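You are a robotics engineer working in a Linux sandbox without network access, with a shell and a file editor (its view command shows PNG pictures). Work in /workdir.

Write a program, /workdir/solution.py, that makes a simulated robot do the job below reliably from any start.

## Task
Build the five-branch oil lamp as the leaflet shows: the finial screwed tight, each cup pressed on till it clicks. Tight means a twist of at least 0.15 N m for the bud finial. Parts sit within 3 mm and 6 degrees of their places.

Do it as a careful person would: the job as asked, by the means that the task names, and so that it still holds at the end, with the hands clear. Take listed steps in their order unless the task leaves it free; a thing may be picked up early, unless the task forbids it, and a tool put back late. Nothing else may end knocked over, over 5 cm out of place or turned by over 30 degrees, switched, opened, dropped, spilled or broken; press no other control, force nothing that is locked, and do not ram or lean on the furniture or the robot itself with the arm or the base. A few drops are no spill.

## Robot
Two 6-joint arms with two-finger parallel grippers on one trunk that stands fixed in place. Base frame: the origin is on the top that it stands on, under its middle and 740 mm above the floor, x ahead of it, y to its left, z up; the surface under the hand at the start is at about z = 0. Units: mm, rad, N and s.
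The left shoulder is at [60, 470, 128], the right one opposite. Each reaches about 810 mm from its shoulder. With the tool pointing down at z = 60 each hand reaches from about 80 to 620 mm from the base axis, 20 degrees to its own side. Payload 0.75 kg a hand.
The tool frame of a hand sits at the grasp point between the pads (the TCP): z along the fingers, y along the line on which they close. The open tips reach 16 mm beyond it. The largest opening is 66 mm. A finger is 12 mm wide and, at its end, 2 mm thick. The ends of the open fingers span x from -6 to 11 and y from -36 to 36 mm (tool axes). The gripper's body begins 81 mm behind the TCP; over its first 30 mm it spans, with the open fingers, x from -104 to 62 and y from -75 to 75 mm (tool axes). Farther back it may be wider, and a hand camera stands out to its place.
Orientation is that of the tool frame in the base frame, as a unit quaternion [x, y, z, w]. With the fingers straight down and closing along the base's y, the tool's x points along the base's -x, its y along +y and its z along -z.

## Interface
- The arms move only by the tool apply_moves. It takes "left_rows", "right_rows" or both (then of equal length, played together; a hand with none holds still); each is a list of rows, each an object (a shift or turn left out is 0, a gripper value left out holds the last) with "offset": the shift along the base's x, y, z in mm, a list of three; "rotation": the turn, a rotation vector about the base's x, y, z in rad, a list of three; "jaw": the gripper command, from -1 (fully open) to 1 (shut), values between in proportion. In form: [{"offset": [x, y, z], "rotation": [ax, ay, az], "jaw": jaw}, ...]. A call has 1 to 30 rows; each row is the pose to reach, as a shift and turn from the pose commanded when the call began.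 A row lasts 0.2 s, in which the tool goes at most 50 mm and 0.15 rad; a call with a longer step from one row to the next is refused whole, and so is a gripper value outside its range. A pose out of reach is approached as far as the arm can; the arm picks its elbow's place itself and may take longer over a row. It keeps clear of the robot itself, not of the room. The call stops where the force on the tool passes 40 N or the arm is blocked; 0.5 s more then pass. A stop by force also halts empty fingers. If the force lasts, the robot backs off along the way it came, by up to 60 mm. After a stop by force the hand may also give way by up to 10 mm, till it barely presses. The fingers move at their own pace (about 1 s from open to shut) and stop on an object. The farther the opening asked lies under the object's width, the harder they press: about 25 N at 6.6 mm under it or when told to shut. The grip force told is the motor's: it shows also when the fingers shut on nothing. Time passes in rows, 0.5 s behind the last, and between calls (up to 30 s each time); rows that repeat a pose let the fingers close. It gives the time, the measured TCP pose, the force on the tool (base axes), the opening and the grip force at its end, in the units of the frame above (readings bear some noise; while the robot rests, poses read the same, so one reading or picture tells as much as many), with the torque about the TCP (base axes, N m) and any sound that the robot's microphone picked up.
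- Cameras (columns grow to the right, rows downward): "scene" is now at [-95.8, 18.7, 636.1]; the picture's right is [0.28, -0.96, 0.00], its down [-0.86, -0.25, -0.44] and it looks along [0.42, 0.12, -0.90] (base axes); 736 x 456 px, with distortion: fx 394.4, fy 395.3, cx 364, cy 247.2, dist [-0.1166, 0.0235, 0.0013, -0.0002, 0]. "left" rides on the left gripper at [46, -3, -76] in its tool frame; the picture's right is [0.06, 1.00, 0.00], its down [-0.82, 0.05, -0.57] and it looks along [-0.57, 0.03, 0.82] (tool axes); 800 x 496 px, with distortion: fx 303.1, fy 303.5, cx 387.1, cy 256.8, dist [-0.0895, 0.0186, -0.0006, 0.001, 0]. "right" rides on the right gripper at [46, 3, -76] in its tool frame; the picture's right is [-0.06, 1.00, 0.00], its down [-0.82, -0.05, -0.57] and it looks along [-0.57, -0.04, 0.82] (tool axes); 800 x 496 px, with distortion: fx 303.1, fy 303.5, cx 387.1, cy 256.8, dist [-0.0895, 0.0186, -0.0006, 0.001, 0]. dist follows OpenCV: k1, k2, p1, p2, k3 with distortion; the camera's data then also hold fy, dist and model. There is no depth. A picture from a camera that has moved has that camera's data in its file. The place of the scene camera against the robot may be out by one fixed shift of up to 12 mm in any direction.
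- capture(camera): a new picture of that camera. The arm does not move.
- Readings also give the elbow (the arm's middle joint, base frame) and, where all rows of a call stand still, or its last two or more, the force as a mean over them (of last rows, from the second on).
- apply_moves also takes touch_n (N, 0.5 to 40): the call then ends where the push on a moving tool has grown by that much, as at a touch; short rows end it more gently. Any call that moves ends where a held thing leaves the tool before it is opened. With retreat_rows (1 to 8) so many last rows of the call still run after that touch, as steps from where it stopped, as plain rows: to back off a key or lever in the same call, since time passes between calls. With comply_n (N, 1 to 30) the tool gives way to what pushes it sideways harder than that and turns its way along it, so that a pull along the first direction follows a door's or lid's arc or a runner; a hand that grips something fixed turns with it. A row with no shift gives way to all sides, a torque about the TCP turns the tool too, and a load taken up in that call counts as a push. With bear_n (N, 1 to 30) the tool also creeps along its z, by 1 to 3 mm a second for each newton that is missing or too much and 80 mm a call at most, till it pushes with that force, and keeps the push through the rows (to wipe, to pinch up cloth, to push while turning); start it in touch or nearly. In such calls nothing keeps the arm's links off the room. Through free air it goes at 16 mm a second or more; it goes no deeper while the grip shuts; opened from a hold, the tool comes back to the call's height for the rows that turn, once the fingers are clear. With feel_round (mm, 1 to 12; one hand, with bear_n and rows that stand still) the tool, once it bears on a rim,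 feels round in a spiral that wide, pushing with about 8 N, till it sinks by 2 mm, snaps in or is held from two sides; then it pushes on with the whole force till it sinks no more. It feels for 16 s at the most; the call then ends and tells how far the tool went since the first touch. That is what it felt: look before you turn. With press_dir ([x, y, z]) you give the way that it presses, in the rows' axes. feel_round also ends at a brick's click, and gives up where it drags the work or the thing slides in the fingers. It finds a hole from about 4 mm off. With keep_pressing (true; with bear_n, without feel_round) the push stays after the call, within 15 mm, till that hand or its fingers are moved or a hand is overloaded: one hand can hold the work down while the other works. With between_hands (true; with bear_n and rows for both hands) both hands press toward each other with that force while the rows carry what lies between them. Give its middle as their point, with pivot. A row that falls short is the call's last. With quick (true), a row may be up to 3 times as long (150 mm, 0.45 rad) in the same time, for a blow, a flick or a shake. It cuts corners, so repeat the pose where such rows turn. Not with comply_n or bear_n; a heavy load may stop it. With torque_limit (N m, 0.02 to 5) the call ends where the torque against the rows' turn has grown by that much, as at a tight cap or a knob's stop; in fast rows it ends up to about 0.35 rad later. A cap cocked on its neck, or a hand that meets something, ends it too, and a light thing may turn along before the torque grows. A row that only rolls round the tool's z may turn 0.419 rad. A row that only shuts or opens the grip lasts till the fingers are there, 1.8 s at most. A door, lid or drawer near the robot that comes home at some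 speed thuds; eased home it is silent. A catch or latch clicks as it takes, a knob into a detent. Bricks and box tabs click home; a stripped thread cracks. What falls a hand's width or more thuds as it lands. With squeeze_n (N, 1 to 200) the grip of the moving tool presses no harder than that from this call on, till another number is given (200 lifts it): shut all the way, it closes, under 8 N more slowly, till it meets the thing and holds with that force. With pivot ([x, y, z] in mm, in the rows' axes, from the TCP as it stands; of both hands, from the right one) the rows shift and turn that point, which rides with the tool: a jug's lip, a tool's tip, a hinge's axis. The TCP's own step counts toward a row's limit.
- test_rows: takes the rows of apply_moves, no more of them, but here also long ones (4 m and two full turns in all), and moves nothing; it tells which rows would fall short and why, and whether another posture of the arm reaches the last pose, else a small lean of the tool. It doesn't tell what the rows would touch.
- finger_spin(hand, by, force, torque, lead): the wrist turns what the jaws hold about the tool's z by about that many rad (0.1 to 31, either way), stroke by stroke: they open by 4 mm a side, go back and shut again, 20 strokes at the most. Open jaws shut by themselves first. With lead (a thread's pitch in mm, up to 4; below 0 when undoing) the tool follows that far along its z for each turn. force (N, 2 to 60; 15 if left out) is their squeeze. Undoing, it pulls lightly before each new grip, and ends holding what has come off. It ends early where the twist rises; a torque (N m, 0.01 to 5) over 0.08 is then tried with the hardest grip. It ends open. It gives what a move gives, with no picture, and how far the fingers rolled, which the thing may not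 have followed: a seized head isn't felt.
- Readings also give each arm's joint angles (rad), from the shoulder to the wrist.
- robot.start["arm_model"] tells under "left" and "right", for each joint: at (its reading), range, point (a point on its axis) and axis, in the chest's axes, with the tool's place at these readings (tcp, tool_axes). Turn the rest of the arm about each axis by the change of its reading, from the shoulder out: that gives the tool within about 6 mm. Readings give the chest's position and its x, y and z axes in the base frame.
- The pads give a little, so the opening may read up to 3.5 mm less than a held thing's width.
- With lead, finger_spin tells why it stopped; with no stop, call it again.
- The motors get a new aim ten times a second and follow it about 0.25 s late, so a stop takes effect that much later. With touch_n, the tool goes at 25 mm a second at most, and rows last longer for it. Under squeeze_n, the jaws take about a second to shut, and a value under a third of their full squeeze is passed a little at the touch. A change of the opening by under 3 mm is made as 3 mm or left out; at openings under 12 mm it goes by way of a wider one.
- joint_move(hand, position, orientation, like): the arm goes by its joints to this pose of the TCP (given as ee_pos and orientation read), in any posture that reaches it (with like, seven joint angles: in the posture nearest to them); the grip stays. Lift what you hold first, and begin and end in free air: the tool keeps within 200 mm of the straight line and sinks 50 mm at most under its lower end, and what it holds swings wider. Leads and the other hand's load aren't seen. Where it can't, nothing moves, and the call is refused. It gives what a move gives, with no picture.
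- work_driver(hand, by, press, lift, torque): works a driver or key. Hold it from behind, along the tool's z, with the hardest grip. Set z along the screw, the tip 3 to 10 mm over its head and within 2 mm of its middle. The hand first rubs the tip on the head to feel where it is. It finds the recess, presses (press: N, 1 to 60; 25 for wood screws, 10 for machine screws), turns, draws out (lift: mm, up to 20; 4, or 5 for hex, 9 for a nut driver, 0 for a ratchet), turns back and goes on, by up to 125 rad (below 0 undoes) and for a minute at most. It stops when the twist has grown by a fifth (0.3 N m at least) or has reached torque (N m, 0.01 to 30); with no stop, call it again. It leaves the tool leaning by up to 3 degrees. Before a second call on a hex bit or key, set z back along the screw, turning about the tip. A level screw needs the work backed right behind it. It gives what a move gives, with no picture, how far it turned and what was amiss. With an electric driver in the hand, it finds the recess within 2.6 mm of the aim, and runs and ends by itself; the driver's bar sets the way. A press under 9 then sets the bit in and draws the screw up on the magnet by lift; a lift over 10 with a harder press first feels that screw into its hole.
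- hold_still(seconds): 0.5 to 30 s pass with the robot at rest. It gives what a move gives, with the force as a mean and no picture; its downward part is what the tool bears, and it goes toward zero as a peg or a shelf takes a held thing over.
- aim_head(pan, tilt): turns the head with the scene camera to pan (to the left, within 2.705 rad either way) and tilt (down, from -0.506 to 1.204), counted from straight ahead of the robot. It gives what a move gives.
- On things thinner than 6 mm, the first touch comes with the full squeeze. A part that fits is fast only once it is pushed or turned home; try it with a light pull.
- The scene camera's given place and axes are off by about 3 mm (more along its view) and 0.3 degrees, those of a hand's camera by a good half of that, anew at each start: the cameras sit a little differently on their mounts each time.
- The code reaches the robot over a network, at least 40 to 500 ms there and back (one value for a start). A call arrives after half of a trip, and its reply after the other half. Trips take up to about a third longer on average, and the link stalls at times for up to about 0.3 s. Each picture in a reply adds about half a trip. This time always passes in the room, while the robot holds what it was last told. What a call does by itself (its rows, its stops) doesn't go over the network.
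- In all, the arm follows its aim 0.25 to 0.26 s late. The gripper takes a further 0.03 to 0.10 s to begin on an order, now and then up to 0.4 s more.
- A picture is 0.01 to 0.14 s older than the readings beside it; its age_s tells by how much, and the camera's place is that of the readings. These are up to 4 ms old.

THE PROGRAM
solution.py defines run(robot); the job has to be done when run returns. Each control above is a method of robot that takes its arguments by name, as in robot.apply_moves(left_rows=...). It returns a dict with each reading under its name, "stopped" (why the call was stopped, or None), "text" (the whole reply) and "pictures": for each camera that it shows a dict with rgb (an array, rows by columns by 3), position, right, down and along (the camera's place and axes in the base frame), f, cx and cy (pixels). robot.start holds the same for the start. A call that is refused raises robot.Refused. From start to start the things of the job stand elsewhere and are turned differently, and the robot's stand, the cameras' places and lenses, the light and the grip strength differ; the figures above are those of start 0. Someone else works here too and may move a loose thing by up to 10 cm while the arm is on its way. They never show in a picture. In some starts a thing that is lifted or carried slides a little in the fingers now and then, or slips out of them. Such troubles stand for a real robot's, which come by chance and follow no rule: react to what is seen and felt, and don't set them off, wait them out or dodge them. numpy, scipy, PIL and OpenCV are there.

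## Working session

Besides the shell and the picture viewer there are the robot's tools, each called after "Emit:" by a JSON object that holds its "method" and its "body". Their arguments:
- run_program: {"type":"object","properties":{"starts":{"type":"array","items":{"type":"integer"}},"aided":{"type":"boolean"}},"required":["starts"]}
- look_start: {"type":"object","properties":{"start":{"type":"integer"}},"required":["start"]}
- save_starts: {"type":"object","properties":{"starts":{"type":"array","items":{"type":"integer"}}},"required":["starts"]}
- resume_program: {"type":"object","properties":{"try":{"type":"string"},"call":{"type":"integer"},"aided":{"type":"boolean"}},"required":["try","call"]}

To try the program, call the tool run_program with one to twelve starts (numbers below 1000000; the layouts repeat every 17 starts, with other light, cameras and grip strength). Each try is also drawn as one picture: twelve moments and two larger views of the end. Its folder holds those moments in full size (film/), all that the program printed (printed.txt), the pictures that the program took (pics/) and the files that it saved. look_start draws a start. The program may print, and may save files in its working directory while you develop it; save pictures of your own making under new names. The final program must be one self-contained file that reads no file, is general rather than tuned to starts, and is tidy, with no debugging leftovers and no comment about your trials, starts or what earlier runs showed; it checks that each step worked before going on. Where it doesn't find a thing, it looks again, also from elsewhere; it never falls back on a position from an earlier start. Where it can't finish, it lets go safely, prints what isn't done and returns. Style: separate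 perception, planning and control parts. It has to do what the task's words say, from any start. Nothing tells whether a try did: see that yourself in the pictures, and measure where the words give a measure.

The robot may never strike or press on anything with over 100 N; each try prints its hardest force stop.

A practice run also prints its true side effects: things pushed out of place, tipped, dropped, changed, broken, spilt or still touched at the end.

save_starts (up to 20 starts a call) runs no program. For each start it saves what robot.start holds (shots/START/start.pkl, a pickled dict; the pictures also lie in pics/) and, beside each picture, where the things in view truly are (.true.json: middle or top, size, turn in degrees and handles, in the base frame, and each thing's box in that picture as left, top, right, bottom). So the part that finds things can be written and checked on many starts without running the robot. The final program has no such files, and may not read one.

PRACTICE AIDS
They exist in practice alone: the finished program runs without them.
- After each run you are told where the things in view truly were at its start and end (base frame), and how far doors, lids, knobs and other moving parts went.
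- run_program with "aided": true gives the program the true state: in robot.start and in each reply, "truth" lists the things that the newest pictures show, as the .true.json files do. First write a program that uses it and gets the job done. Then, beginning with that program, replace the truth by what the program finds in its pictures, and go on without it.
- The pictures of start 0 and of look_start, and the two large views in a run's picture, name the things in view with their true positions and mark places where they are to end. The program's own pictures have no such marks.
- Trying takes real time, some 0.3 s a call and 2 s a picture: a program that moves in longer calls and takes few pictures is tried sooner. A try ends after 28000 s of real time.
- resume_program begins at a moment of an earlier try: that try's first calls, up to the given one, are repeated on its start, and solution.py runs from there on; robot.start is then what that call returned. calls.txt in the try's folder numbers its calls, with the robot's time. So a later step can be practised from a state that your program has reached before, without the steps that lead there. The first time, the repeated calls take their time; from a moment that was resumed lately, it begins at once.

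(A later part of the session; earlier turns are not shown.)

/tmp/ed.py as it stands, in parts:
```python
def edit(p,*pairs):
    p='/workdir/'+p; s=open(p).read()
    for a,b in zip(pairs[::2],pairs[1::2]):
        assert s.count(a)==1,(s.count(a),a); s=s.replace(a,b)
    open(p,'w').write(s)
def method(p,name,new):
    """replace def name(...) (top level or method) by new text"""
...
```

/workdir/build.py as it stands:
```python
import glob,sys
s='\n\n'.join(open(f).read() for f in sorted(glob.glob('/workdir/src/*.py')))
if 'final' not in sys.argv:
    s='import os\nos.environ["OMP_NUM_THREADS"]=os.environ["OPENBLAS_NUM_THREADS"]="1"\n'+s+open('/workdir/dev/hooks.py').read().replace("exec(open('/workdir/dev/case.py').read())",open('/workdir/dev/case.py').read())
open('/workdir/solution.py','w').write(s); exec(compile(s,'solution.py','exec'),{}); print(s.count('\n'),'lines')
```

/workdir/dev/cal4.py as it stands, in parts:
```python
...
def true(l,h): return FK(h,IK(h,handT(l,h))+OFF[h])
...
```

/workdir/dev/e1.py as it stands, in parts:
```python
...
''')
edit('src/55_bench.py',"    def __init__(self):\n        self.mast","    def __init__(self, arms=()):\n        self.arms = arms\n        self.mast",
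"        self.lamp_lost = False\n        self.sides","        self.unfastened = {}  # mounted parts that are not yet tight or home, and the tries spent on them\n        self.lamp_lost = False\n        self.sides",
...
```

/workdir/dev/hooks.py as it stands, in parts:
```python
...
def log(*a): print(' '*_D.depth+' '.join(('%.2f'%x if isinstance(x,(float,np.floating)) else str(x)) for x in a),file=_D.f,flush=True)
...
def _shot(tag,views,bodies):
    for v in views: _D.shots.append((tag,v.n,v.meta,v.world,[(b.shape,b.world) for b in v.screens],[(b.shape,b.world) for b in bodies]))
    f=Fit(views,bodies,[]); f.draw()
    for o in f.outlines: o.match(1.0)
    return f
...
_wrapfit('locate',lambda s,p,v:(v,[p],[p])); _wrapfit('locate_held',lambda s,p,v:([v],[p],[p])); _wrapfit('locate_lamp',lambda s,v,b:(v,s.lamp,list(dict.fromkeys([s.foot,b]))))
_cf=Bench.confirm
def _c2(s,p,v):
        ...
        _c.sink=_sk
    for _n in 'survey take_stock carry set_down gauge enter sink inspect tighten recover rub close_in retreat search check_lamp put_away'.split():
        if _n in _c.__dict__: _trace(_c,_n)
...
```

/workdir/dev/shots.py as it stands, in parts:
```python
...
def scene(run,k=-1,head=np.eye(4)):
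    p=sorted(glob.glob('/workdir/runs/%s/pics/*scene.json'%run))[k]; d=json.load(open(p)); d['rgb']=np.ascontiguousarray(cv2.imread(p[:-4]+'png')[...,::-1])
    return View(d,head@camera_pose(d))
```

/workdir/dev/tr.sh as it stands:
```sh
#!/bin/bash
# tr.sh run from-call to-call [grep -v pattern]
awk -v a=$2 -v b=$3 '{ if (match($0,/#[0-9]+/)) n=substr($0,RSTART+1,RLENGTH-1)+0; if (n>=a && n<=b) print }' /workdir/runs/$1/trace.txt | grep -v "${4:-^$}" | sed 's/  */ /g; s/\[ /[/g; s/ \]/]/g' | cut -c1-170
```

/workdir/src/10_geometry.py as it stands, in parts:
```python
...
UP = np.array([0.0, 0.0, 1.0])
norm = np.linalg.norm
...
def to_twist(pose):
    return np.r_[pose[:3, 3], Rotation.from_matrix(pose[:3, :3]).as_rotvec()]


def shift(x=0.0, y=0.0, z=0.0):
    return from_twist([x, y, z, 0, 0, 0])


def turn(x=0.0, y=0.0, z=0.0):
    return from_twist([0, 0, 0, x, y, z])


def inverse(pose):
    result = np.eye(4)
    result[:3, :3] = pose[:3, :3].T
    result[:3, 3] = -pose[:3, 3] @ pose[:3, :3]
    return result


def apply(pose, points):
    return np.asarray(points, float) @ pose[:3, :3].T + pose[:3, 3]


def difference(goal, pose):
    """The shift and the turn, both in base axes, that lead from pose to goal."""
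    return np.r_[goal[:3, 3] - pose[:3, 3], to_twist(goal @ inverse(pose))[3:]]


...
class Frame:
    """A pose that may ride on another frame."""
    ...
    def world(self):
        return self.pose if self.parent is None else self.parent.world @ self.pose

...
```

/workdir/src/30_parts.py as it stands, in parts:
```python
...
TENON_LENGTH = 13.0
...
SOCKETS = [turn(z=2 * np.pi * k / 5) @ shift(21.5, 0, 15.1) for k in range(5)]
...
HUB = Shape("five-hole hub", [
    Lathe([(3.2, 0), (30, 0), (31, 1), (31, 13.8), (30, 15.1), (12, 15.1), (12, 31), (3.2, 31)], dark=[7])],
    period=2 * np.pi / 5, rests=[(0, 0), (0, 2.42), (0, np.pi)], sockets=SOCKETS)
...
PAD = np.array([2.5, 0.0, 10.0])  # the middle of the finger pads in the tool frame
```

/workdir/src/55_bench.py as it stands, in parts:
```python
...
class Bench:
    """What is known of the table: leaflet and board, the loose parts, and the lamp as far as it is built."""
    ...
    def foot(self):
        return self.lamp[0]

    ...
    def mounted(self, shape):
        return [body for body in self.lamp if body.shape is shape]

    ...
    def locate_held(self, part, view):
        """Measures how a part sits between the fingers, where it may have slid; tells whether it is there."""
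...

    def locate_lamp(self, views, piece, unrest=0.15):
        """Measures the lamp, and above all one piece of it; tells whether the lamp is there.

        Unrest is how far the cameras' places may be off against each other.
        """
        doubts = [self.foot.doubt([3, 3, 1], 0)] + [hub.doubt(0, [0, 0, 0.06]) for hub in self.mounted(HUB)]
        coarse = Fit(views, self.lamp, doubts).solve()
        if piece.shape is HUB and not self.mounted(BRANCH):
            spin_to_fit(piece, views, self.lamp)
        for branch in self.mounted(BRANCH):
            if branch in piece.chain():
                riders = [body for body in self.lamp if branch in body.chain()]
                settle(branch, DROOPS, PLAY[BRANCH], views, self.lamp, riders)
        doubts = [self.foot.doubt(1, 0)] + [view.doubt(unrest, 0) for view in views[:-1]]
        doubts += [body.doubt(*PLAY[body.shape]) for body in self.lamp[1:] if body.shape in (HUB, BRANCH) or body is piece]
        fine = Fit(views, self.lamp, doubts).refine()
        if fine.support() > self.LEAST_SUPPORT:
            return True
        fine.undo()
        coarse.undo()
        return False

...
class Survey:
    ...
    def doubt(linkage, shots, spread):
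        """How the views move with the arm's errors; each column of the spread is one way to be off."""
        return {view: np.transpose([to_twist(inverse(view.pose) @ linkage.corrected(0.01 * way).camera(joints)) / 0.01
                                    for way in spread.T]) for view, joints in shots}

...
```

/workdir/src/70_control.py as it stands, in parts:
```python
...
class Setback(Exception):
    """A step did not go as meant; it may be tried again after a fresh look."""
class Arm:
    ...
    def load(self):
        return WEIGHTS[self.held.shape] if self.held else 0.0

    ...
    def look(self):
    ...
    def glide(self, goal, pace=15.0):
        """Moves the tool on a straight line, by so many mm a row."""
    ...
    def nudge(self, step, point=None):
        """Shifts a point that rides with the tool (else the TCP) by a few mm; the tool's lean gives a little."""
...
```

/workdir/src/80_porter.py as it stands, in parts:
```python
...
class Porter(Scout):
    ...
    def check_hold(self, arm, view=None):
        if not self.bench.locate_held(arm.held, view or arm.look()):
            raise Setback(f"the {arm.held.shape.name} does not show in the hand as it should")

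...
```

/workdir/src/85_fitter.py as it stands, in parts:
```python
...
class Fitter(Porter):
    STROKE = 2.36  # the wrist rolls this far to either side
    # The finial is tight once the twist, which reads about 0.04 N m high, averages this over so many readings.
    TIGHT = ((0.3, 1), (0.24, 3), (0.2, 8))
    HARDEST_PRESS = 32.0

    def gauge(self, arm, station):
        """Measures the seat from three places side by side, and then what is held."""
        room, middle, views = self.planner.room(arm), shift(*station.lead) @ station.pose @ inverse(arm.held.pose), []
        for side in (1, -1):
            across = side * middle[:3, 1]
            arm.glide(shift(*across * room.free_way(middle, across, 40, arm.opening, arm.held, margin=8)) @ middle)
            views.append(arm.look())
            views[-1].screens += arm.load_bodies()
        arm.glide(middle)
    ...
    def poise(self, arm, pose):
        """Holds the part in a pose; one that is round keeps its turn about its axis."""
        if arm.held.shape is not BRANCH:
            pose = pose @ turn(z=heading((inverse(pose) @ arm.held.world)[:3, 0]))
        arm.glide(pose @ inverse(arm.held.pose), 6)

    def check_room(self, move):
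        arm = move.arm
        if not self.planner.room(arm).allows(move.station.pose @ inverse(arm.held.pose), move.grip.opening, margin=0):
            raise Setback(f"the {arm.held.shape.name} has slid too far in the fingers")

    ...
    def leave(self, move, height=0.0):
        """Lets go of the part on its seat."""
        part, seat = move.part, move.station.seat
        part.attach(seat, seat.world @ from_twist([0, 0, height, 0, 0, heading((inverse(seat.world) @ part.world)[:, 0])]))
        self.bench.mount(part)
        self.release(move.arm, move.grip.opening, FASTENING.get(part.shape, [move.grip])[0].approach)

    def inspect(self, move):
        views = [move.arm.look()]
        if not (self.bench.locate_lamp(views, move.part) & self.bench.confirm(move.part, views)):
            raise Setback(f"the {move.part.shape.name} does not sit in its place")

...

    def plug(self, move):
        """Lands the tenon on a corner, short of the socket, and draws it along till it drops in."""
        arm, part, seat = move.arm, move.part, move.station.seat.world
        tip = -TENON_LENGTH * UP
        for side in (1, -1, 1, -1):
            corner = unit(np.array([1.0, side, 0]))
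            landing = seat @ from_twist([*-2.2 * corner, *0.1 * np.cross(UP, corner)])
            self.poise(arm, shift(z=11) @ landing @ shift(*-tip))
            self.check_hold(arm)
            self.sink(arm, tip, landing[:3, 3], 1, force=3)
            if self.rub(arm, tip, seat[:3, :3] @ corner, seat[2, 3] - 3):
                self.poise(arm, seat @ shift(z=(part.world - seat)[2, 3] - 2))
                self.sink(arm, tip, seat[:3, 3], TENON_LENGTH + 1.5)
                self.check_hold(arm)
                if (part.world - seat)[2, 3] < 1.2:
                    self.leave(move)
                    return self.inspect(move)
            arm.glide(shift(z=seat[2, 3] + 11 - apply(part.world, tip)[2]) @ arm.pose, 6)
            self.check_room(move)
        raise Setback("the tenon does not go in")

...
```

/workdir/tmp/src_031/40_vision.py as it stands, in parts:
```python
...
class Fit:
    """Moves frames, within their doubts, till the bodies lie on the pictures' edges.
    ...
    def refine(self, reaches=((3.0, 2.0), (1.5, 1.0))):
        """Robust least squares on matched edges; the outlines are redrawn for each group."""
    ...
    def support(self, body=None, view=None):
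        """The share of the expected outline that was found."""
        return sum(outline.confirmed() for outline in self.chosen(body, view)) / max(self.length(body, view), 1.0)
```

View /workdir/tmp/m.png

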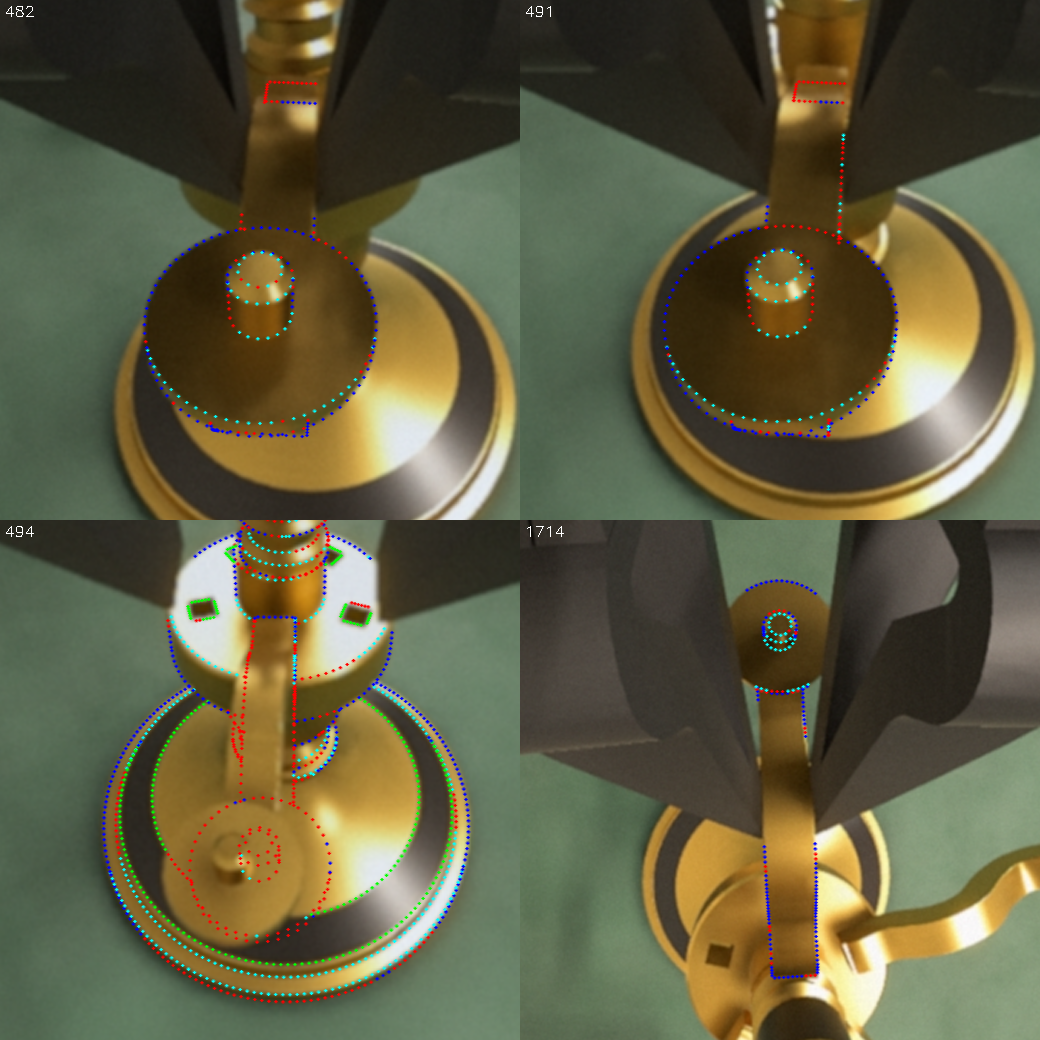

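```bash
cd /workdir/dev; cat ed.py; cat ../src/50_finding.py | sed -n 1,211p
```

```text
def edit(p,*pairs):
    p='/workdir/'+p; s=open(p).read()
    for a,b in zip(pairs[::2],pairs[1::2]):
        assert s.count(a)==1,(s.count(a),a); s=s.replace(a,b)
    open(p,'w').write(s)
def method(p,name,new):
    """replace def name(...) (top level or method) by new text"""
    import re
    p='/workdir/'+p; L=open(p).read().split('\n')
    idx=[i for i,l in enumerate(L) if re.match(r'\s*def %s\('%name,l)]; assert len(idx)==1,(name,idx)
    i=idx[0]; ind=len(L[i])-len(L[i].lstrip()); j=i+1
    while j<len(L) and (not L[j].strip() or len(L[j])-len(L[j].lstrip())>ind): j+=1
    while not L[j-1].strip(): j-=1
    new=new.strip('\n')
    L[i:j+(0 if new else 1)]=new.split('\n') if new else []; open(p,'w').write('\n'.join(L))
# ======================================================================================
# Perception, part 2: finding things whose place is not known
# ======================================================================================


def within_reach(points):
    gaps = [norm(points[..., :2] - shoulder[:2], axis=-1) for shoulder in SHOULDERS.values()]
    return (np.min(gaps, axis=0) < 760) & (points[..., 0] > -90) & (abs(points[..., 1]) < 830)


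def resting(shape, attitude, place, level=0.0):
    """The shape in that attitude, with its middle over the place and its lowest point on the level."""
    x, y = place[:2] - apply(attitude, shape.middle)[:2]
    return Body(shape, shift(x, y, level - apply(attitude, shape.points)[:, 2].min()) @ attitude)


def stands_plainly(body):
    """Whether the body is in its usual rest on the table itself."""
    return body.world[2, :3] @ body.shape.rests[0][2, :3] > 0.997 and body.points[:, 2].min() < 3


def resting_doubt(body, sideways, spin):
    height, tilt = (0, 0) if stands_plainly(body) else (2.0, 0.1)
    turnable = body.shape.period or 0.1 < lean(body.world) < 3
    return body.doubt([sideways, sideways, height], [tilt, tilt, spin * bool(turnable)], shift(*body.middle))


def settle(body, poses, play, views, scenery, riders=None):
    """Fits the body, within its play, from each of the poses on, and leaves it where it meets the pictures best."""
    outcomes = []
    for body.pose in poses:
        fit = Fit(views, riders or [body], [body.doubt(*play)], scenery).refine([(3, 2, 1)])
        outcomes.append((fit.support(), body.pose))
    body.pose = max(outcomes, key=lambda outcome: outcome[0])[1]


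def spin_to_fit(body, views, scenery):
    """Turns a body with sockets or facets about its axis to where they show."""
    poses = [body.pose @ turn(z=body.shape.period * k / 7) for k in (0, 1, -1, 2, -2, 3, -3)]
    settle(body, poses, ([0.5, 0.5, 0], [0, 0, 0.06]), views, scenery)


def silhouette(view, body):
    """The body's soft mask in the picture, and the pixel at the mask's top left corner."""
    local = apply(inverse(view.world), body.points)
    pixels = np.clip(view.to_pixels(local), -40, view.size + 40)
    gap = int(np.clip(7 * view.focal[0] / max(local[:, 2].mean(), 1), 2, 20)) + 1
    corner = np.int32(np.floor(pixels.min(0))) - gap - 1
    columns, rows = np.int32(2 * (pixels - corner) + 1).T
    mask = np.zeros([(cells.max() // 2 + gap + 2) * 2 for cells in (rows, columns)], np.uint8)
    mask[rows, columns] = 1
    mask = cv2.morphologyEx(mask, cv2.MORPH_CLOSE, cv2.getStructuringElement(cv2.MORPH_ELLIPSE, (4 * gap + 1,) * 2))
    return cv2.resize(np.float32(mask), None, fx=0.5, fy=0.5, interpolation=cv2.INTER_AREA), corner


class Scan:
    """Sorts a picture's pixels by colour, against that of the table top, and explains them by shapes."""

    MARGIN = 160
    SMALLEST_PATCH = 230.0  # square mm
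    LEAST_MERIT = 0.85

    def __init__(self, view):
        self.view = view
        red, green, blue = cv2.split(np.log(cv2.GaussianBlur(np.float32(view.rgb), (0, 0), 0.7) + 8))
        colours = cv2.merge([red - green, green - blue, red])
        grid = np.mgrid[4:view.size[0]:12, 4:view.size[1]:12].reshape(2, -1).T
        columns, rows = grid[within_reach(view.on_level(grid, 0))].T
        samples = colours[rows, columns]
        greener_half = samples[samples[:, 0] <= np.median(samples[:, 0])]
        self.redder, self.yellower, self.lighter = cv2.split(colours - np.median(greener_half, axis=0))
        self.evidence = None

    def largest_patch(self, mask, level):
        """The outline, cast on a level, of the largest patch that reaches into the working area."""
        mask = cv2.morphologyEx(np.uint8(mask), cv2.MORPH_OPEN, np.ones((5, 5)))
        contours = cv2.findContours(mask, cv2.RETR_EXTERNAL, cv2.CHAIN_APPROX_SIMPLE)[0]
        for contour in sorted(contours, key=cv2.contourArea, reverse=True):
            points = self.view.on_level(contour[:, 0], level)
            if cv2.contourArea(contour) > 1500 and (norm(points[:, :2] - [350, 0], axis=1) < 400).any():
                return points[:, :2]
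        return None

    def leaflet(self):
        points = self.largest_patch((self.lighter > 0.6) & (self.redder > 0.15) & (self.yellower < 0), 0)
        if points is None:
            return None
        left, right = (points[(points @ [-1, side]).argmax()] for side in (0.5, -0.5))
        return Body(LEAFLET, shift(*(left + right) / 2) @ turn(z=heading(left - right) - np.pi / 2))

    def board(self):
        points = self.largest_patch((self.redder > 0.33) & (abs(self.yellower - 0.22) < 0.15), BOARD_TOP)
        if points is None:
            return None
        middle, sides, angle = cv2.minAreaRect(np.float32(points))
        board = Body(BOARD, shift(*middle) @ turn(z=np.radians(angle + 90 * (sides[0] > sides[1]))))
        Fit([self.view], [board], [board.doubt([7, 12, 0], [0, 0, 0.03])]).solve()
        return board

    def region(self, body):
        mask = np.zeros(self.view.size[::-1], np.uint8)
        points = body.points[self.view.shows(body.points, border=-60)]
        return cv2.fillConvexPoly(mask, cv2.convexHull(np.int32(self.view.project(points) + 0.5)), 1) \
            if len(points) else mask

    def table(self):
        """A mask of the table top with all that lies on it."""
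        bare = np.uint8((abs(self.redder) < 0.12) & (abs(self.yellower) < 0.15) & (self.lighter < 0.45))
        bare = cv2.morphologyEx(bare, cv2.MORPH_OPEN, np.ones((15, 15)))
        return cv2.fillConvexPoly(0 * bare, cv2.convexHull(cv2.findNonZero(bare)), 1) if bare.any() else bare

    def weigh_pixels(self, scenery):
        """Evidence for unknown brass: 1 for it, -1 against it, 0 where a pixel tells nothing."""
        evidence = ramp(self.redder, 0.12, 0.36) + ramp(self.redder + self.yellower, 0.25, 0.7) - 1
        for body in scenery + self.view.screens:
            if body.shape is BOARD:
                evidence = np.where(self.region(body), 2 * ramp(self.yellower, 0.28, 0.46) - 1, evidence)
            elif body.shape not in KIT or body not in scenery:
                evidence[self.region(body) > 0] = 0
        self.evidence = np.pad(np.float32(evidence) * self.table(), self.MARGIN)
        for body in scenery:
            if body.shape in KIT and self.view.shows(body.points).any():
                self.explain(body)

    def window(self, corner, shape):
        column, row = np.maximum(corner + self.MARGIN, 0)
        return self.evidence[row:row + shape[0], column:column + shape[1]]

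    def explain(self, body):
        mask, corner = silhouette(self.view, body)
        self.window(corner, mask.shape)[cv2.dilate(mask, np.ones((5, 5))) > 0.5] = 0

    def cover(self, body):
        """The evidence within the body's silhouette, and the silhouette's area."""
        mask, corner = silhouette(self.view, body)
        return (self.window(corner, mask.shape) * mask).sum(), mask.sum()

    def largest_unexplained(self):
        """The place of the largest patch of unknown brass, half its extent in pixels, and its mask."""
        brass = cv2.morphologyEx(np.uint8(self.evidence > 0.3), cv2.MORPH_OPEN, np.ones((3, 3)))
        _, labels, boxes, centres = cv2.connectedComponentsWithStats(brass)
        places = self.view.on_level(centres - self.MARGIN, 15)
        depths = apply(inverse(self.view.world), places)[:, 2]
        areas = boxes[:, 4] * (depths / self.view.focal[0]) ** 2 * within_reach(places)
        areas[0] = 0
        best = areas.argmax()
        return (places[best], boxes[best, 2:4] // 2, labels == best) if areas[best] > self.SMALLEST_PATCH else None

    def slide(self, body, leeway):
        """Shifts the body on its level to where its silhouette covers the most evidence."""
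        mask, corner = silhouette(self.view, body)
        sums = cv2.matchTemplate(self.window(corner - leeway, mask.shape + 2 * leeway[::-1]), mask, cv2.TM_CCORR)
        _, gain, _, at = cv2.minMaxLoc(sums)
        middle = body.middle
        body.pose = shift(*self.view.on_level(self.view.project(middle) + at - leeway, middle[2])[0] - middle) @ body.pose
        return gain

    def guesses(self, place, leeway, shapes, boards):
        """For each shape and way to rest the best placings on a patch; the likeliest come first."""
        found = []
        for shape in shapes:
            ways = [(rest, level) for rest in shape.rests for level in [0] + [BOARD_TOP] * len(boards)]
            ways += [(BRANCH_ASTRIDE, 0) for _ in boards if shape is BRANCH]
            for rest, level in ways:
                count = 40 if shape is BRANCH else 12 if 0.1 < lean(rest) < 3 else 1
                bodies = [resting(shape, turn(z=yaw) @ rest, place, level) for yaw in evenly(count)]
                gains = np.array([self.slide(body, leeway) for body in bodies])
                peaks = np.flatnonzero((gains >= np.roll(gains, 1)) & (gains >= np.roll(gains, -1)))
                found += [(gains[k], bodies[k]) for k in peaks
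                          if all(-7 < board.distance(bodies[k].points).min() < (3 if level else np.inf)
                                 for board in boards)]
        found.sort(key=lambda guess: -guess[0] * (1.15 if stands_plainly(guess[1]) else 1))
        bodies = [body for gain, body in found
                  if gain >= 0.55 * found[0][0] and norm(body.middle - found[0][1].middle) < 35]
        return [body for rank, body in enumerate(bodies) if rank < 7 or lean(body.world) < 0.3]

    def merit(self, body, area, scenery, witnesses):
        """Fits a guess to the pictures and tells how well it explains them."""
        witnesses = [view for view in witnesses if view is not self.view and view.shows(body.middle)
                     and not view.hidden(body.middle[None], scenery)[0]]
        views = [self.view] + sorted(witnesses, key=lambda view: norm(view.world[:3, 3] - body.middle))[:3]
        Fit(views, [body], [resting_doubt(body, 2.5, 0.1)], scenery).search().refine([(3, 2)])
        if body.shape is HUB:
            spin_to_fit(body, views, scenery)
        fit = Fit(views, [body], [resting_doubt(body, 1.5, 0.05)], scenery).refine([(1.5, 1)])
        gain, own_area = self.cover(body)
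        return gain / max(area, own_area) * (fit.support() > 0.3) + fit.support() - 0.12 * (not stands_plainly(body))

    def parts(self, wanted, scenery, witnesses=()):
        """Bodies for as many of the wanted shapes as the picture shows besides the scenery."""
        self.weigh_pixels(scenery)
        spots = []
        for _ in range(len(wanted) + 8):
            if not (patch := self.largest_unexplained()):
                break
            place, extent, mask = patch
            boards = [body for body in scenery if body.shape is BOARD and body.distance(place) < 45]
            guesses = self.guesses(place, np.minimum(extent + 14, 80), dict.fromkeys(wanted), boards)
            areas = [self.cover(body)[1] for body in guesses]
            rated = sorted(((self.merit(body, areas[0], scenery, witnesses), body) for body in guesses),
                           key=lambda guess: -guess[0])
            if rated and rated[0][0] > self.LEAST_MERIT:
                spots.append(rated)
                self.explain(rated[0][1])
            else:
                self.evidence[mask] = 0
        table = [[next((guess for guess in spot if guess[1].shape is shape), (0, None)) for shape in wanted]
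                 for spot in spots]
        merits = np.reshape([[guess[0] for guess in row] for row in table], (len(spots), len(wanted)))
        pairs = zip(*linear_sum_assignment(np.maximum(merits, self.LEAST_MERIT), maximize=True))
        return [table[spot][k][1] for spot, k in pairs if merits[spot, k] > self.LEAST_MERIT]
```

```bash
cd /workdir/dev; python - <<'E'
from ed import *
method('src/85_fitter.py','rub','''
    def feed(self, arm, seat):
        """Leads the tenon down into its socket, with a look before each step; tells whether it came home."""
        branch, hold, lowest, stalls = arm.held, arm.held.pose, np.inf, 0
        while stalls < self.MOST_STALLS and norm(difference(branch.pose, hold)[3:]) < self.MOST_SWIVEL:
            view = arm.look()
            self.bench.track(branch, view)
            tip = apply(branch.world, -TENON_LENGTH * UP)
            miss = seat.world[:3, 3] - tip
            height = -miss[2]
            stalls, lowest = (0, height) if height < lowest - 0.4 else (stalls + 1, lowest)
            if height < 0.5 + min(0.5 * stalls, 1) - TENON_LENGTH:
                return True
            if height > -3.5:
                stir = 0.12 * stalls * apply(turn(z=2.4 * stalls), [1, 0, 0])
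                down = np.clip(height / 2, 1, 3) if norm(miss[:2]) < 1 + 0.4 * max(height, 0) else -0.5 * (height < 0.7)
                arm.nudge([*(0.7 * miss + stir)[:2], -down], tip)
            else:
                arm.nudge(-np.clip(height + TENON_LENGTH, 1, 2.5) * UP, tip)
        return False
''')
method('src/85_fitter.py','plug','''
    def plug(self, move):
        arm, seat = move.arm, move.station.seat
        for _ in range(3):
            self.poise(arm, seat.world @ shift(z=TENON_LENGTH + 9))
            self.check_hold(arm)
            if self.feed(arm, seat):
                self.leave(move)
                return self.inspect(move)
            arm.glide(shift(z=TENON_LENGTH + 9 + (seat.world - move.part.world)[2, 3]) @ arm.pose, 6)
            self.check_hold(arm)
            self.check_room(move)
        raise Setback("the tenon does not go in")
''')
edit('src/85_fitter.py','''    HARDEST_PRESS = 32.0
''','''    HARDEST_PRESS = 32.0
    MOST_STALLS, MOST_SWIVEL = 9, 0.09  # a tenon is set anew after so many idle steps, or such a turn in the fingers
''')
edit('src/55_bench.py','''    def locate_lamp(self''','''    def track(self, part, view):
        """Follows the small shifts of a held part and of the lamp from one picture to the next."""
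        held = part.doubt([0.7, 0.4, 0.7], [0.012, 0.03, 0.012], part.parent.world @ shift(*PAD))
        fit = Fit([view], [part] + self.lamp, [held, self.foot.doubt(1, 0)]).refine([(4, 3, 2), (1.5, 1, 1)])
        if fit.support(part) < self.GOOD_SUPPORT:
            self.locate_held(part, view)

    def locate_lamp(self''')
edit('dev/hooks.py',"_cf=Bench.confirm","""_tk=Bench.track
def _t2(s,p,v):
    before=p.pose; _tk(s,p,v); fit=_shot('track',[v],s.lamp+[p]); hub=s.mounted(HUB)[0]; tip=p.world@shift(z=-13)
    seat=min((hub.world@k for k in SOCKETS),key=lambda k:norm((k-tip)[:3,3]))
    log('track v%d'%v.n,'tip',to_twist(inverse(seat)@tip)*_K,'sup',fit.support(p),fit.support(),'sw %.1f'%(57.3*difference(p.pose,before)[4]))
Bench.track=_t2
_cf=Bench.confirm""","recover rub","recover feed")
E
cat > case.py <<'E'
import json
_s=int(os.getcwd().split('start')[-1].split('_')[0]) if 'start' in os.getcwd() else -1
RESUME={5:('036_start5',703,'plug'),16:('036_start16',1014,'plug'),13:('036_start13',1202,'plug'),6:('036_start6',453,'plug')}.get(_s)
def resumed(job,obj,name,a):
    move=a[0]; arm,seat=move.arm,move.station.seat
    for off in [(0,0),(0.7,0),(-0.7,0),(0,0.7),(0,-0.7),(0,0)]:
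        log('OFFSET',off)
        obj.poise(arm,seat.world@shift(z=22)); obj.check_hold(arm)
        print(off,obj.feed(arm,Frame(shift(*off),seat)))
        arm.glide(shift(z=22+(seat.world-move.part.world)[2,3])@arm.pose,6); obj.check_hold(arm); obj.check_room(move)
E
cd ..; python build.py; ls runs | tail -30
```

```text
2505 lines
026_start30
026_start31
026_start32
026_start33
027_start10
027_start15
027_start6
027_start9
028_start10
028_start15
028_start5
028_start6
029_start10
030_start10
031_start0
031_start10
031_start15
031_start5
031_start6
031_start8
032_start10
033_start10
034_start10
035_start10
036_start0
036_start13
036_start16
036_start5
036_start6
036_start8
```

Emit:
{"method": "resume_program", "body": {"try": "036_start6", "call": 453, "aided": true}}

```text
start 6: the program ran to its end; ended at 805 s after 36 calls; force stops 0; side effects: lamp branch is still touched; picture: runs/037_start6/film.png
truly, at the start (base frame, mm): lamp foot middle [200.0, -12.0, 100.0], turned 55.0 degrees; bulb stem middle [503.0, 254.0, 22.0], turned 129.0 degrees; five-hole hub middle [491.0, 103.0, 16.0], turned -92.0 degrees; banded stem middle [317.0, -132.0, 26.0], turned -136.0 degrees; top bowl middle [353.0, -202.0, 11.0], turned 13.0 degrees; scroll branch middle [374.0, 145.0, 14.0], turned -28.0 degrees; scroll branch middle [164.0, 133.0, 14.0], turned 141.0 degrees; scroll branch middle [280.0, 355.0, 8.0], turned -176.0 degrees; scroll branch middle [343.0, 8.0, 14.0], turned -124.0 degrees; scroll branch middle [209.0, 234.0, 14.0], turned -129.0 degrees; bud finial middle [186.0, -161.0, 26.0], turned 12.0 degrees; wick cup middle [395.0, -87.0, 13.0], turned 165.0 degrees; wick cup middle [389.0, -320.0, 13.0], turned -147.0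 degrees; wick cup middle [448.0, -14.0, 13.0], turned 81.0 degrees; wick cup middle [229.0, -322.0, 13.0], turned 139.0 degrees; wick cup middle [470.0, -365.0, 13.0], turned -177.0 degrees
truly, at the end (base frame, mm): lamp foot middle [201.0, -14.0, 100.0], turned 53.0 degrees; bulb stem middle [201.0, -13.0, 62.0], turned 105.0 degrees; five-hole hub middle [201.0, -13.0, 99.0], turned -108.0 degrees; banded stem middle [200.0, -14.0, 141.0], turned -81.0 degrees; top bowl middle [201.0, -13.0, 178.0], turned 87.0 degrees; scroll branch middle [374.0, 145.0, 14.0], turned -28.0 degrees; scroll branch middle [171.0, 39.0, 129.0], turned 120.0 degrees; scroll branch middle [280.0, 355.0, 8.0], turned -176.0 degrees; scroll branch middle [300.0, -197.0, 14.0], turned 90.0 degrees; scroll branch middle [209.0, 234.0, 14.0], turned -129.0 degrees; bud finial middle [201.0, -14.0, 215.0], turned 154.0 degrees; wick cup middle [395.0, -87.0, 13.0], turned 165.0 degrees; wick cup middle [389.0, -320.0, 13.0], turned -147.0 degrees; wick cup middle [448.0, -14.0, 13.0], turned 81.0 degrees; wick cup middle [229.0, -322.0, 13.0], turned 139.0 degrees; wick cup middle [470.0, -365.0, 13.0], turned -177.0 degrees
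(0, 0) False
calls 489 real 103 cpu 5 lamp 6
```

```bash
cd /workdir; dev/tr.sh 037_start6 0 999
```

```text
OFFSET (0, 0)
.glide #454 miss [0.27 -3.03 -0.85 -0.22 -0.55 0.16] F [-1.6 10.1 -1.4] p-2.5 ex [0.3 -3. -0.8]
locate_held v455 True [0.84] 0.84 [0.28 0.03 0.25 0.05 0.56 -0.11]
feed #455 t6
 track v456 tip [2.61 -0.21 9. 0.58 -1.25 -0.01] sup 0.83 0.83 sw 0.2
 .nudge #457 [0.79 -1.65 -3.] at [177.07 25.78 147.8] F [1.2 -2.4 3.9] p2.8 ex [-0.1 -1.9 -0.8]
 track v458 tip [-3.22 0.91 10.02 0.85 0.48 0.08] sup 0.82 0.84 sw -0.4
 .nudge #459 [-0.67 2.35 -3.] at [176.77 26.39 146.29] F [0.8 0. 1.7] p0.6 ex [-0.4 -0.6 -1.9]
 track v460 tip [-1.92 0.62 8.15 0.7 0.01 0.1] sup 0.79 0.83 sw 0.2
 .nudge #461 [-0.3 1.38 -3.] at [176.1 29.43 141.95] F [1.2 -2.2 3.7] p2.6 ex [0.1 -2.3 -0.4]
 track v462 tip [1.51 -0.06 3.67 0.52 -0.59 0.09] sup 0.81 0.82 sw -0.0
 .nudge #463 [0.49 -0.94 -1.84] at [175.47 28.27 141.29] F [0.9 -2.4 3.2] p2.1 ex [1. -1.7 -1.8]
 track v464 tip [-0.35 0.44 2.96 0.49 0.1 -0.2] sup 0.83 0.82 sw -0.1
 .nudge #465 [0.14 0.36 -1.48] at [175.89 29.04 138.59] F [0.4 -3.3 3.1] p2.0 ex [0.7 -2.1 -0.5]
 track v466 tip [0.73 0.33 0.03 0.42 -0.24 -0.31] sup 0.84 0.82 sw 0.3
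 .nudge #467 [0.46 -0.33 -1.] at [175.81 28.47 137.71] F [-0.7 -4.5 5.7] p4.6 ex [0.6 -1.8 -0.7]
 track v468 tip [-0.26 0.48 -0.49 0.61 0.08 -0.28] sup 0.85 0.83 sw -0.0
 .nudge #469 [0.2 0.33 -1.] at [175.97 28.09 137.62] F [-0.8 -4.8 8.] p6.9 ex [0.6 -1.1 -1.6]
 track v470 tip [-0.84 0.54 -0.37 0.67 0.35 -0.31] sup 0.84 0.83 sw -0.1
 .nudge #471 [-0.06 0.78 -1.] at [176.34 28.09 136.96] F [1.6 -5.7 10.] p8.9 ex [0.4 -0.4 -1.9]
 track v472 tip [-1.25 0.56 -0.31 0.81 1.16 -0.23] sup 0.84 0.84 sw -0.7
 .nudge #473 [-0.08 0.71 0.5] at [176.4 28.09 136.99] F [-0.7 0.4 2.] p0.9 ex [0.6 0.4 -1.8]
 track v474 tip [-1.27 0.54 -0.29 0.76 1.23 -0.39] sup 0.85 0.83 sw -0.1
 .nudge #475 [0.1 1.25 0.5] at [176.37 29.01 136.81] F [-0.1 -0.3 1.2] p0.1 ex [-0. 1.1 -1.9]
 track v476 tip [-0.62 0.19 -0.2 0.86 1.7 -0.42] sup 0.87 0.83 sw -0.7
 .nudge #477 [-0.57 0.36 -1.] at [176.34 29.17 136.94] F [0.7 1.1 2.2] p1.1 ex [0.5 0.3 -1.5]
 track v478 tip [-0.35 0.09 -0.13 0.9 1.65 -0.4] sup 0.86 0.82 sw -0.0
 .nudge #479 [0.44 -0.08 -1.] at [176.34 29.37 136.94] F [-0.2 -1.8 5.3] p4.2 ex [0.4 0.2 -2.6]
 track v480 tip [-0.34 0.04 0.01 0.87 1.78 -0.41] sup 0.89 0.83 sw -0.2
 .nudge #481 [-0.29 0.91 -1.] at [176.34 29.47 136.84] F [-0.4 -2.3 7.5] p6.4 ex [0.2 0.9 -3.4]
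 track v482 tip [-0.51 -0.01 0.24 0.87 2.11 -0.43] sup 0.86 0.82 sw -0.3
 .nudge #483 [-0.57 -0.44 -1.] at [176.13 29.68 136.83] F [0.7 -3.4 6.8] p5.7 ex [0.1 0.5 -4.4]
 track v484 tip [-0.51 -0.08 0.44 0.78 2.37 -0.44] sup 0.88 0.84 sw -0.3
 .nudge #485 [0.67 0.61 -1.] at [176.14 29.58 136.73] F [-0.4 -2.9 11.4] p10.3 ex [0.2 1.1 -5.3]
 track v486 tip [-0.93 0.02 0.58 0.87 2.74 -0.48] sup 0.88 0.83 sw -0.3
 .nudge #487 [-1.31 0.98 -1.] at [175.65 30.58 134.27] F [0.1 -2.7 6.9] p5.8 ex [0.2 1.1 -3.7]
 -> False
.glide #488 miss [0.83 -0.47 1.09 -0.26 -0.58 0.14] F [0. -0.3 -6.5] p-7.6 ex [0.7 -0.5 1.4]
locate_held v489 True [0.86] 0.86 [0.7 0.08 0.49 0.1 -3.19 0.03]
```

```bash
cd /workdir/dev; cat > case.py <<'E'
RESUME=('036_start6',453,'plug')
def resumed(job,obj,name,a):
    move=a[0]; arm,seat=move.arm,move.station.seat
    def see():
        job.bench.track(arm.held,arm.look()); return apply(arm.held.world,-13*UP)
    obj.poise(arm,seat.world@shift(z=20)); obj.check_hold(arm)
    for off in [(-0.6,-0.7),(-0.6,-1.5),(-0.6,1.2),(0.6,-0.5),(-1.6,-0.5)]:
        log('OFFSET',off); st=0
        for _ in range(14):
            tip=see(); miss=apply(seat.world,[*off,0])-tip; h=-miss[2]
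            if h<-3 or (h<0.5 and arm.force[2]>7): break
            arm.nudge([*0.6*miss[:2],-np.clip(h/2,0.8,2)*(norm(miss[:2])<0.6+0.4*max(h,0) or h<-0.7)],tip)
        print(off,apply(inverse(seat.world),tip))
        for _ in range(4):
            arm.nudge(3*UP,tip)
            if apply(arm.held.world,-13*UP)[2]>seat.world[2,3]+1.5: break
E
cd ..; python build.py; ls runs/036_start6/pics | tail -4; python - <<'E'
import json,glob
for r in ('6','13','16'):
  f=sorted(glob.glob('/workdir/runs/036_start%s/pics/*scene.true.json'%r))
  if f: print([(x.get('name'),x.get('middle'),x.get('turn')) for x in json.load(open(f[-1]))] if isinstance(json.load(open(f[-1])),list) else json.load(open(f[-1])))
E
```

```text
2511 lines
995_right.json
995_right.png
997_right.json
997_right.png
```

Emit:
{"method": "resume_program", "body": {"try": "036_start6", "call": 453, "aided": true}}

```text
start 6: the program ran to its end; ended at 929 s after 157 calls; force stops 0; side effects: lamp branch is still touched; picture: runs/038_start6/film.png
truly, at the start (base frame, mm): lamp foot middle [200.0, -12.0, 100.0], turned 55.0 degrees; bulb stem middle [503.0, 254.0, 22.0], turned 129.0 degrees; five-hole hub middle [491.0, 103.0, 16.0], turned -92.0 degrees; banded stem middle [317.0, -132.0, 26.0], turned -136.0 degrees; top bowl middle [353.0, -202.0, 11.0], turned 13.0 degrees; scroll branch middle [374.0, 145.0, 14.0], turned -28.0 degrees; scroll branch middle [164.0, 133.0, 14.0], turned 141.0 degrees; scroll branch middle [280.0, 355.0, 8.0], turned -176.0 degrees; scroll branch middle [343.0, 8.0, 14.0], turned -124.0 degrees; scroll branch middle [209.0, 234.0, 14.0], turned -129.0 degrees; bud finial middle [186.0, -161.0, 26.0], turned 12.0 degrees; wick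 cup middle [395.0, -87.0, 13.0], turned 165.0 degrees; wick cup middle [389.0, -320.0, 13.0], turned -147.0 degrees; wick cup middle [448.0, -14.0, 13.0], turned 81.0 degrees; wick cup middle [229.0, -322.0, 13.0], turned 139.0 degrees; wick cup middle [470.0, -365.0, 13.0], turned -177.0 degrees
truly, at the end (base frame, mm): lamp foot middle [201.0, -14.0, 100.0], turned 53.0 degrees; bulb stem middle [201.0, -13.0, 62.0], turned 105.0 degrees; five-hole hub middle [201.0, -13.0, 99.0], turned -108.0 degrees; banded stem middle [200.0, -14.0, 141.0], turned -81.0 degrees; top bowl middle [201.0, -13.0, 178.0], turned 87.0 degrees; scroll branch middle [374.0, 145.0, 14.0], turned -28.0 degrees; scroll branch middle [172.0, 40.0, 123.0], turned 120.0 degrees; scroll branch middle [280.0, 355.0, 8.0], turned -176.0 degrees; scroll branch middle [300.0, -197.0, 14.0], turned 90.0 degrees; scroll branch middle [209.0, 234.0, 14.0], turned -129.0 degrees; bud finial middle [201.0, -14.0, 215.0], turned 154.0 degrees; wick cup middle [395.0, -87.0, 13.0], turned 165.0 degrees; wick cup middle [389.0, -320.0, 13.0], turned -147.0 degrees; wick cup middle [448.0, -14.0, 13.0], turned 81.0 degrees; wick cup middle [229.0, -322.0, 13.0], turned 139.0 degrees; wick cup middle [470.0, -365.0, 13.0], turned -177.0 degrees
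(-0.6, -0.7) [ 0.72 -1.79 -0.28]
(-0.6, -1.5) [-0.74 -1.75 -0.57]
(-0.6, 1.2) [-2.56  1.54  0.77]
(0.6, -0.5) [-0.   -0.28 -0.29]
(-1.6, -0.5) [-2.46 -1.03 -0.33]
calls 610 real 335 cpu 16 lamp 6
```

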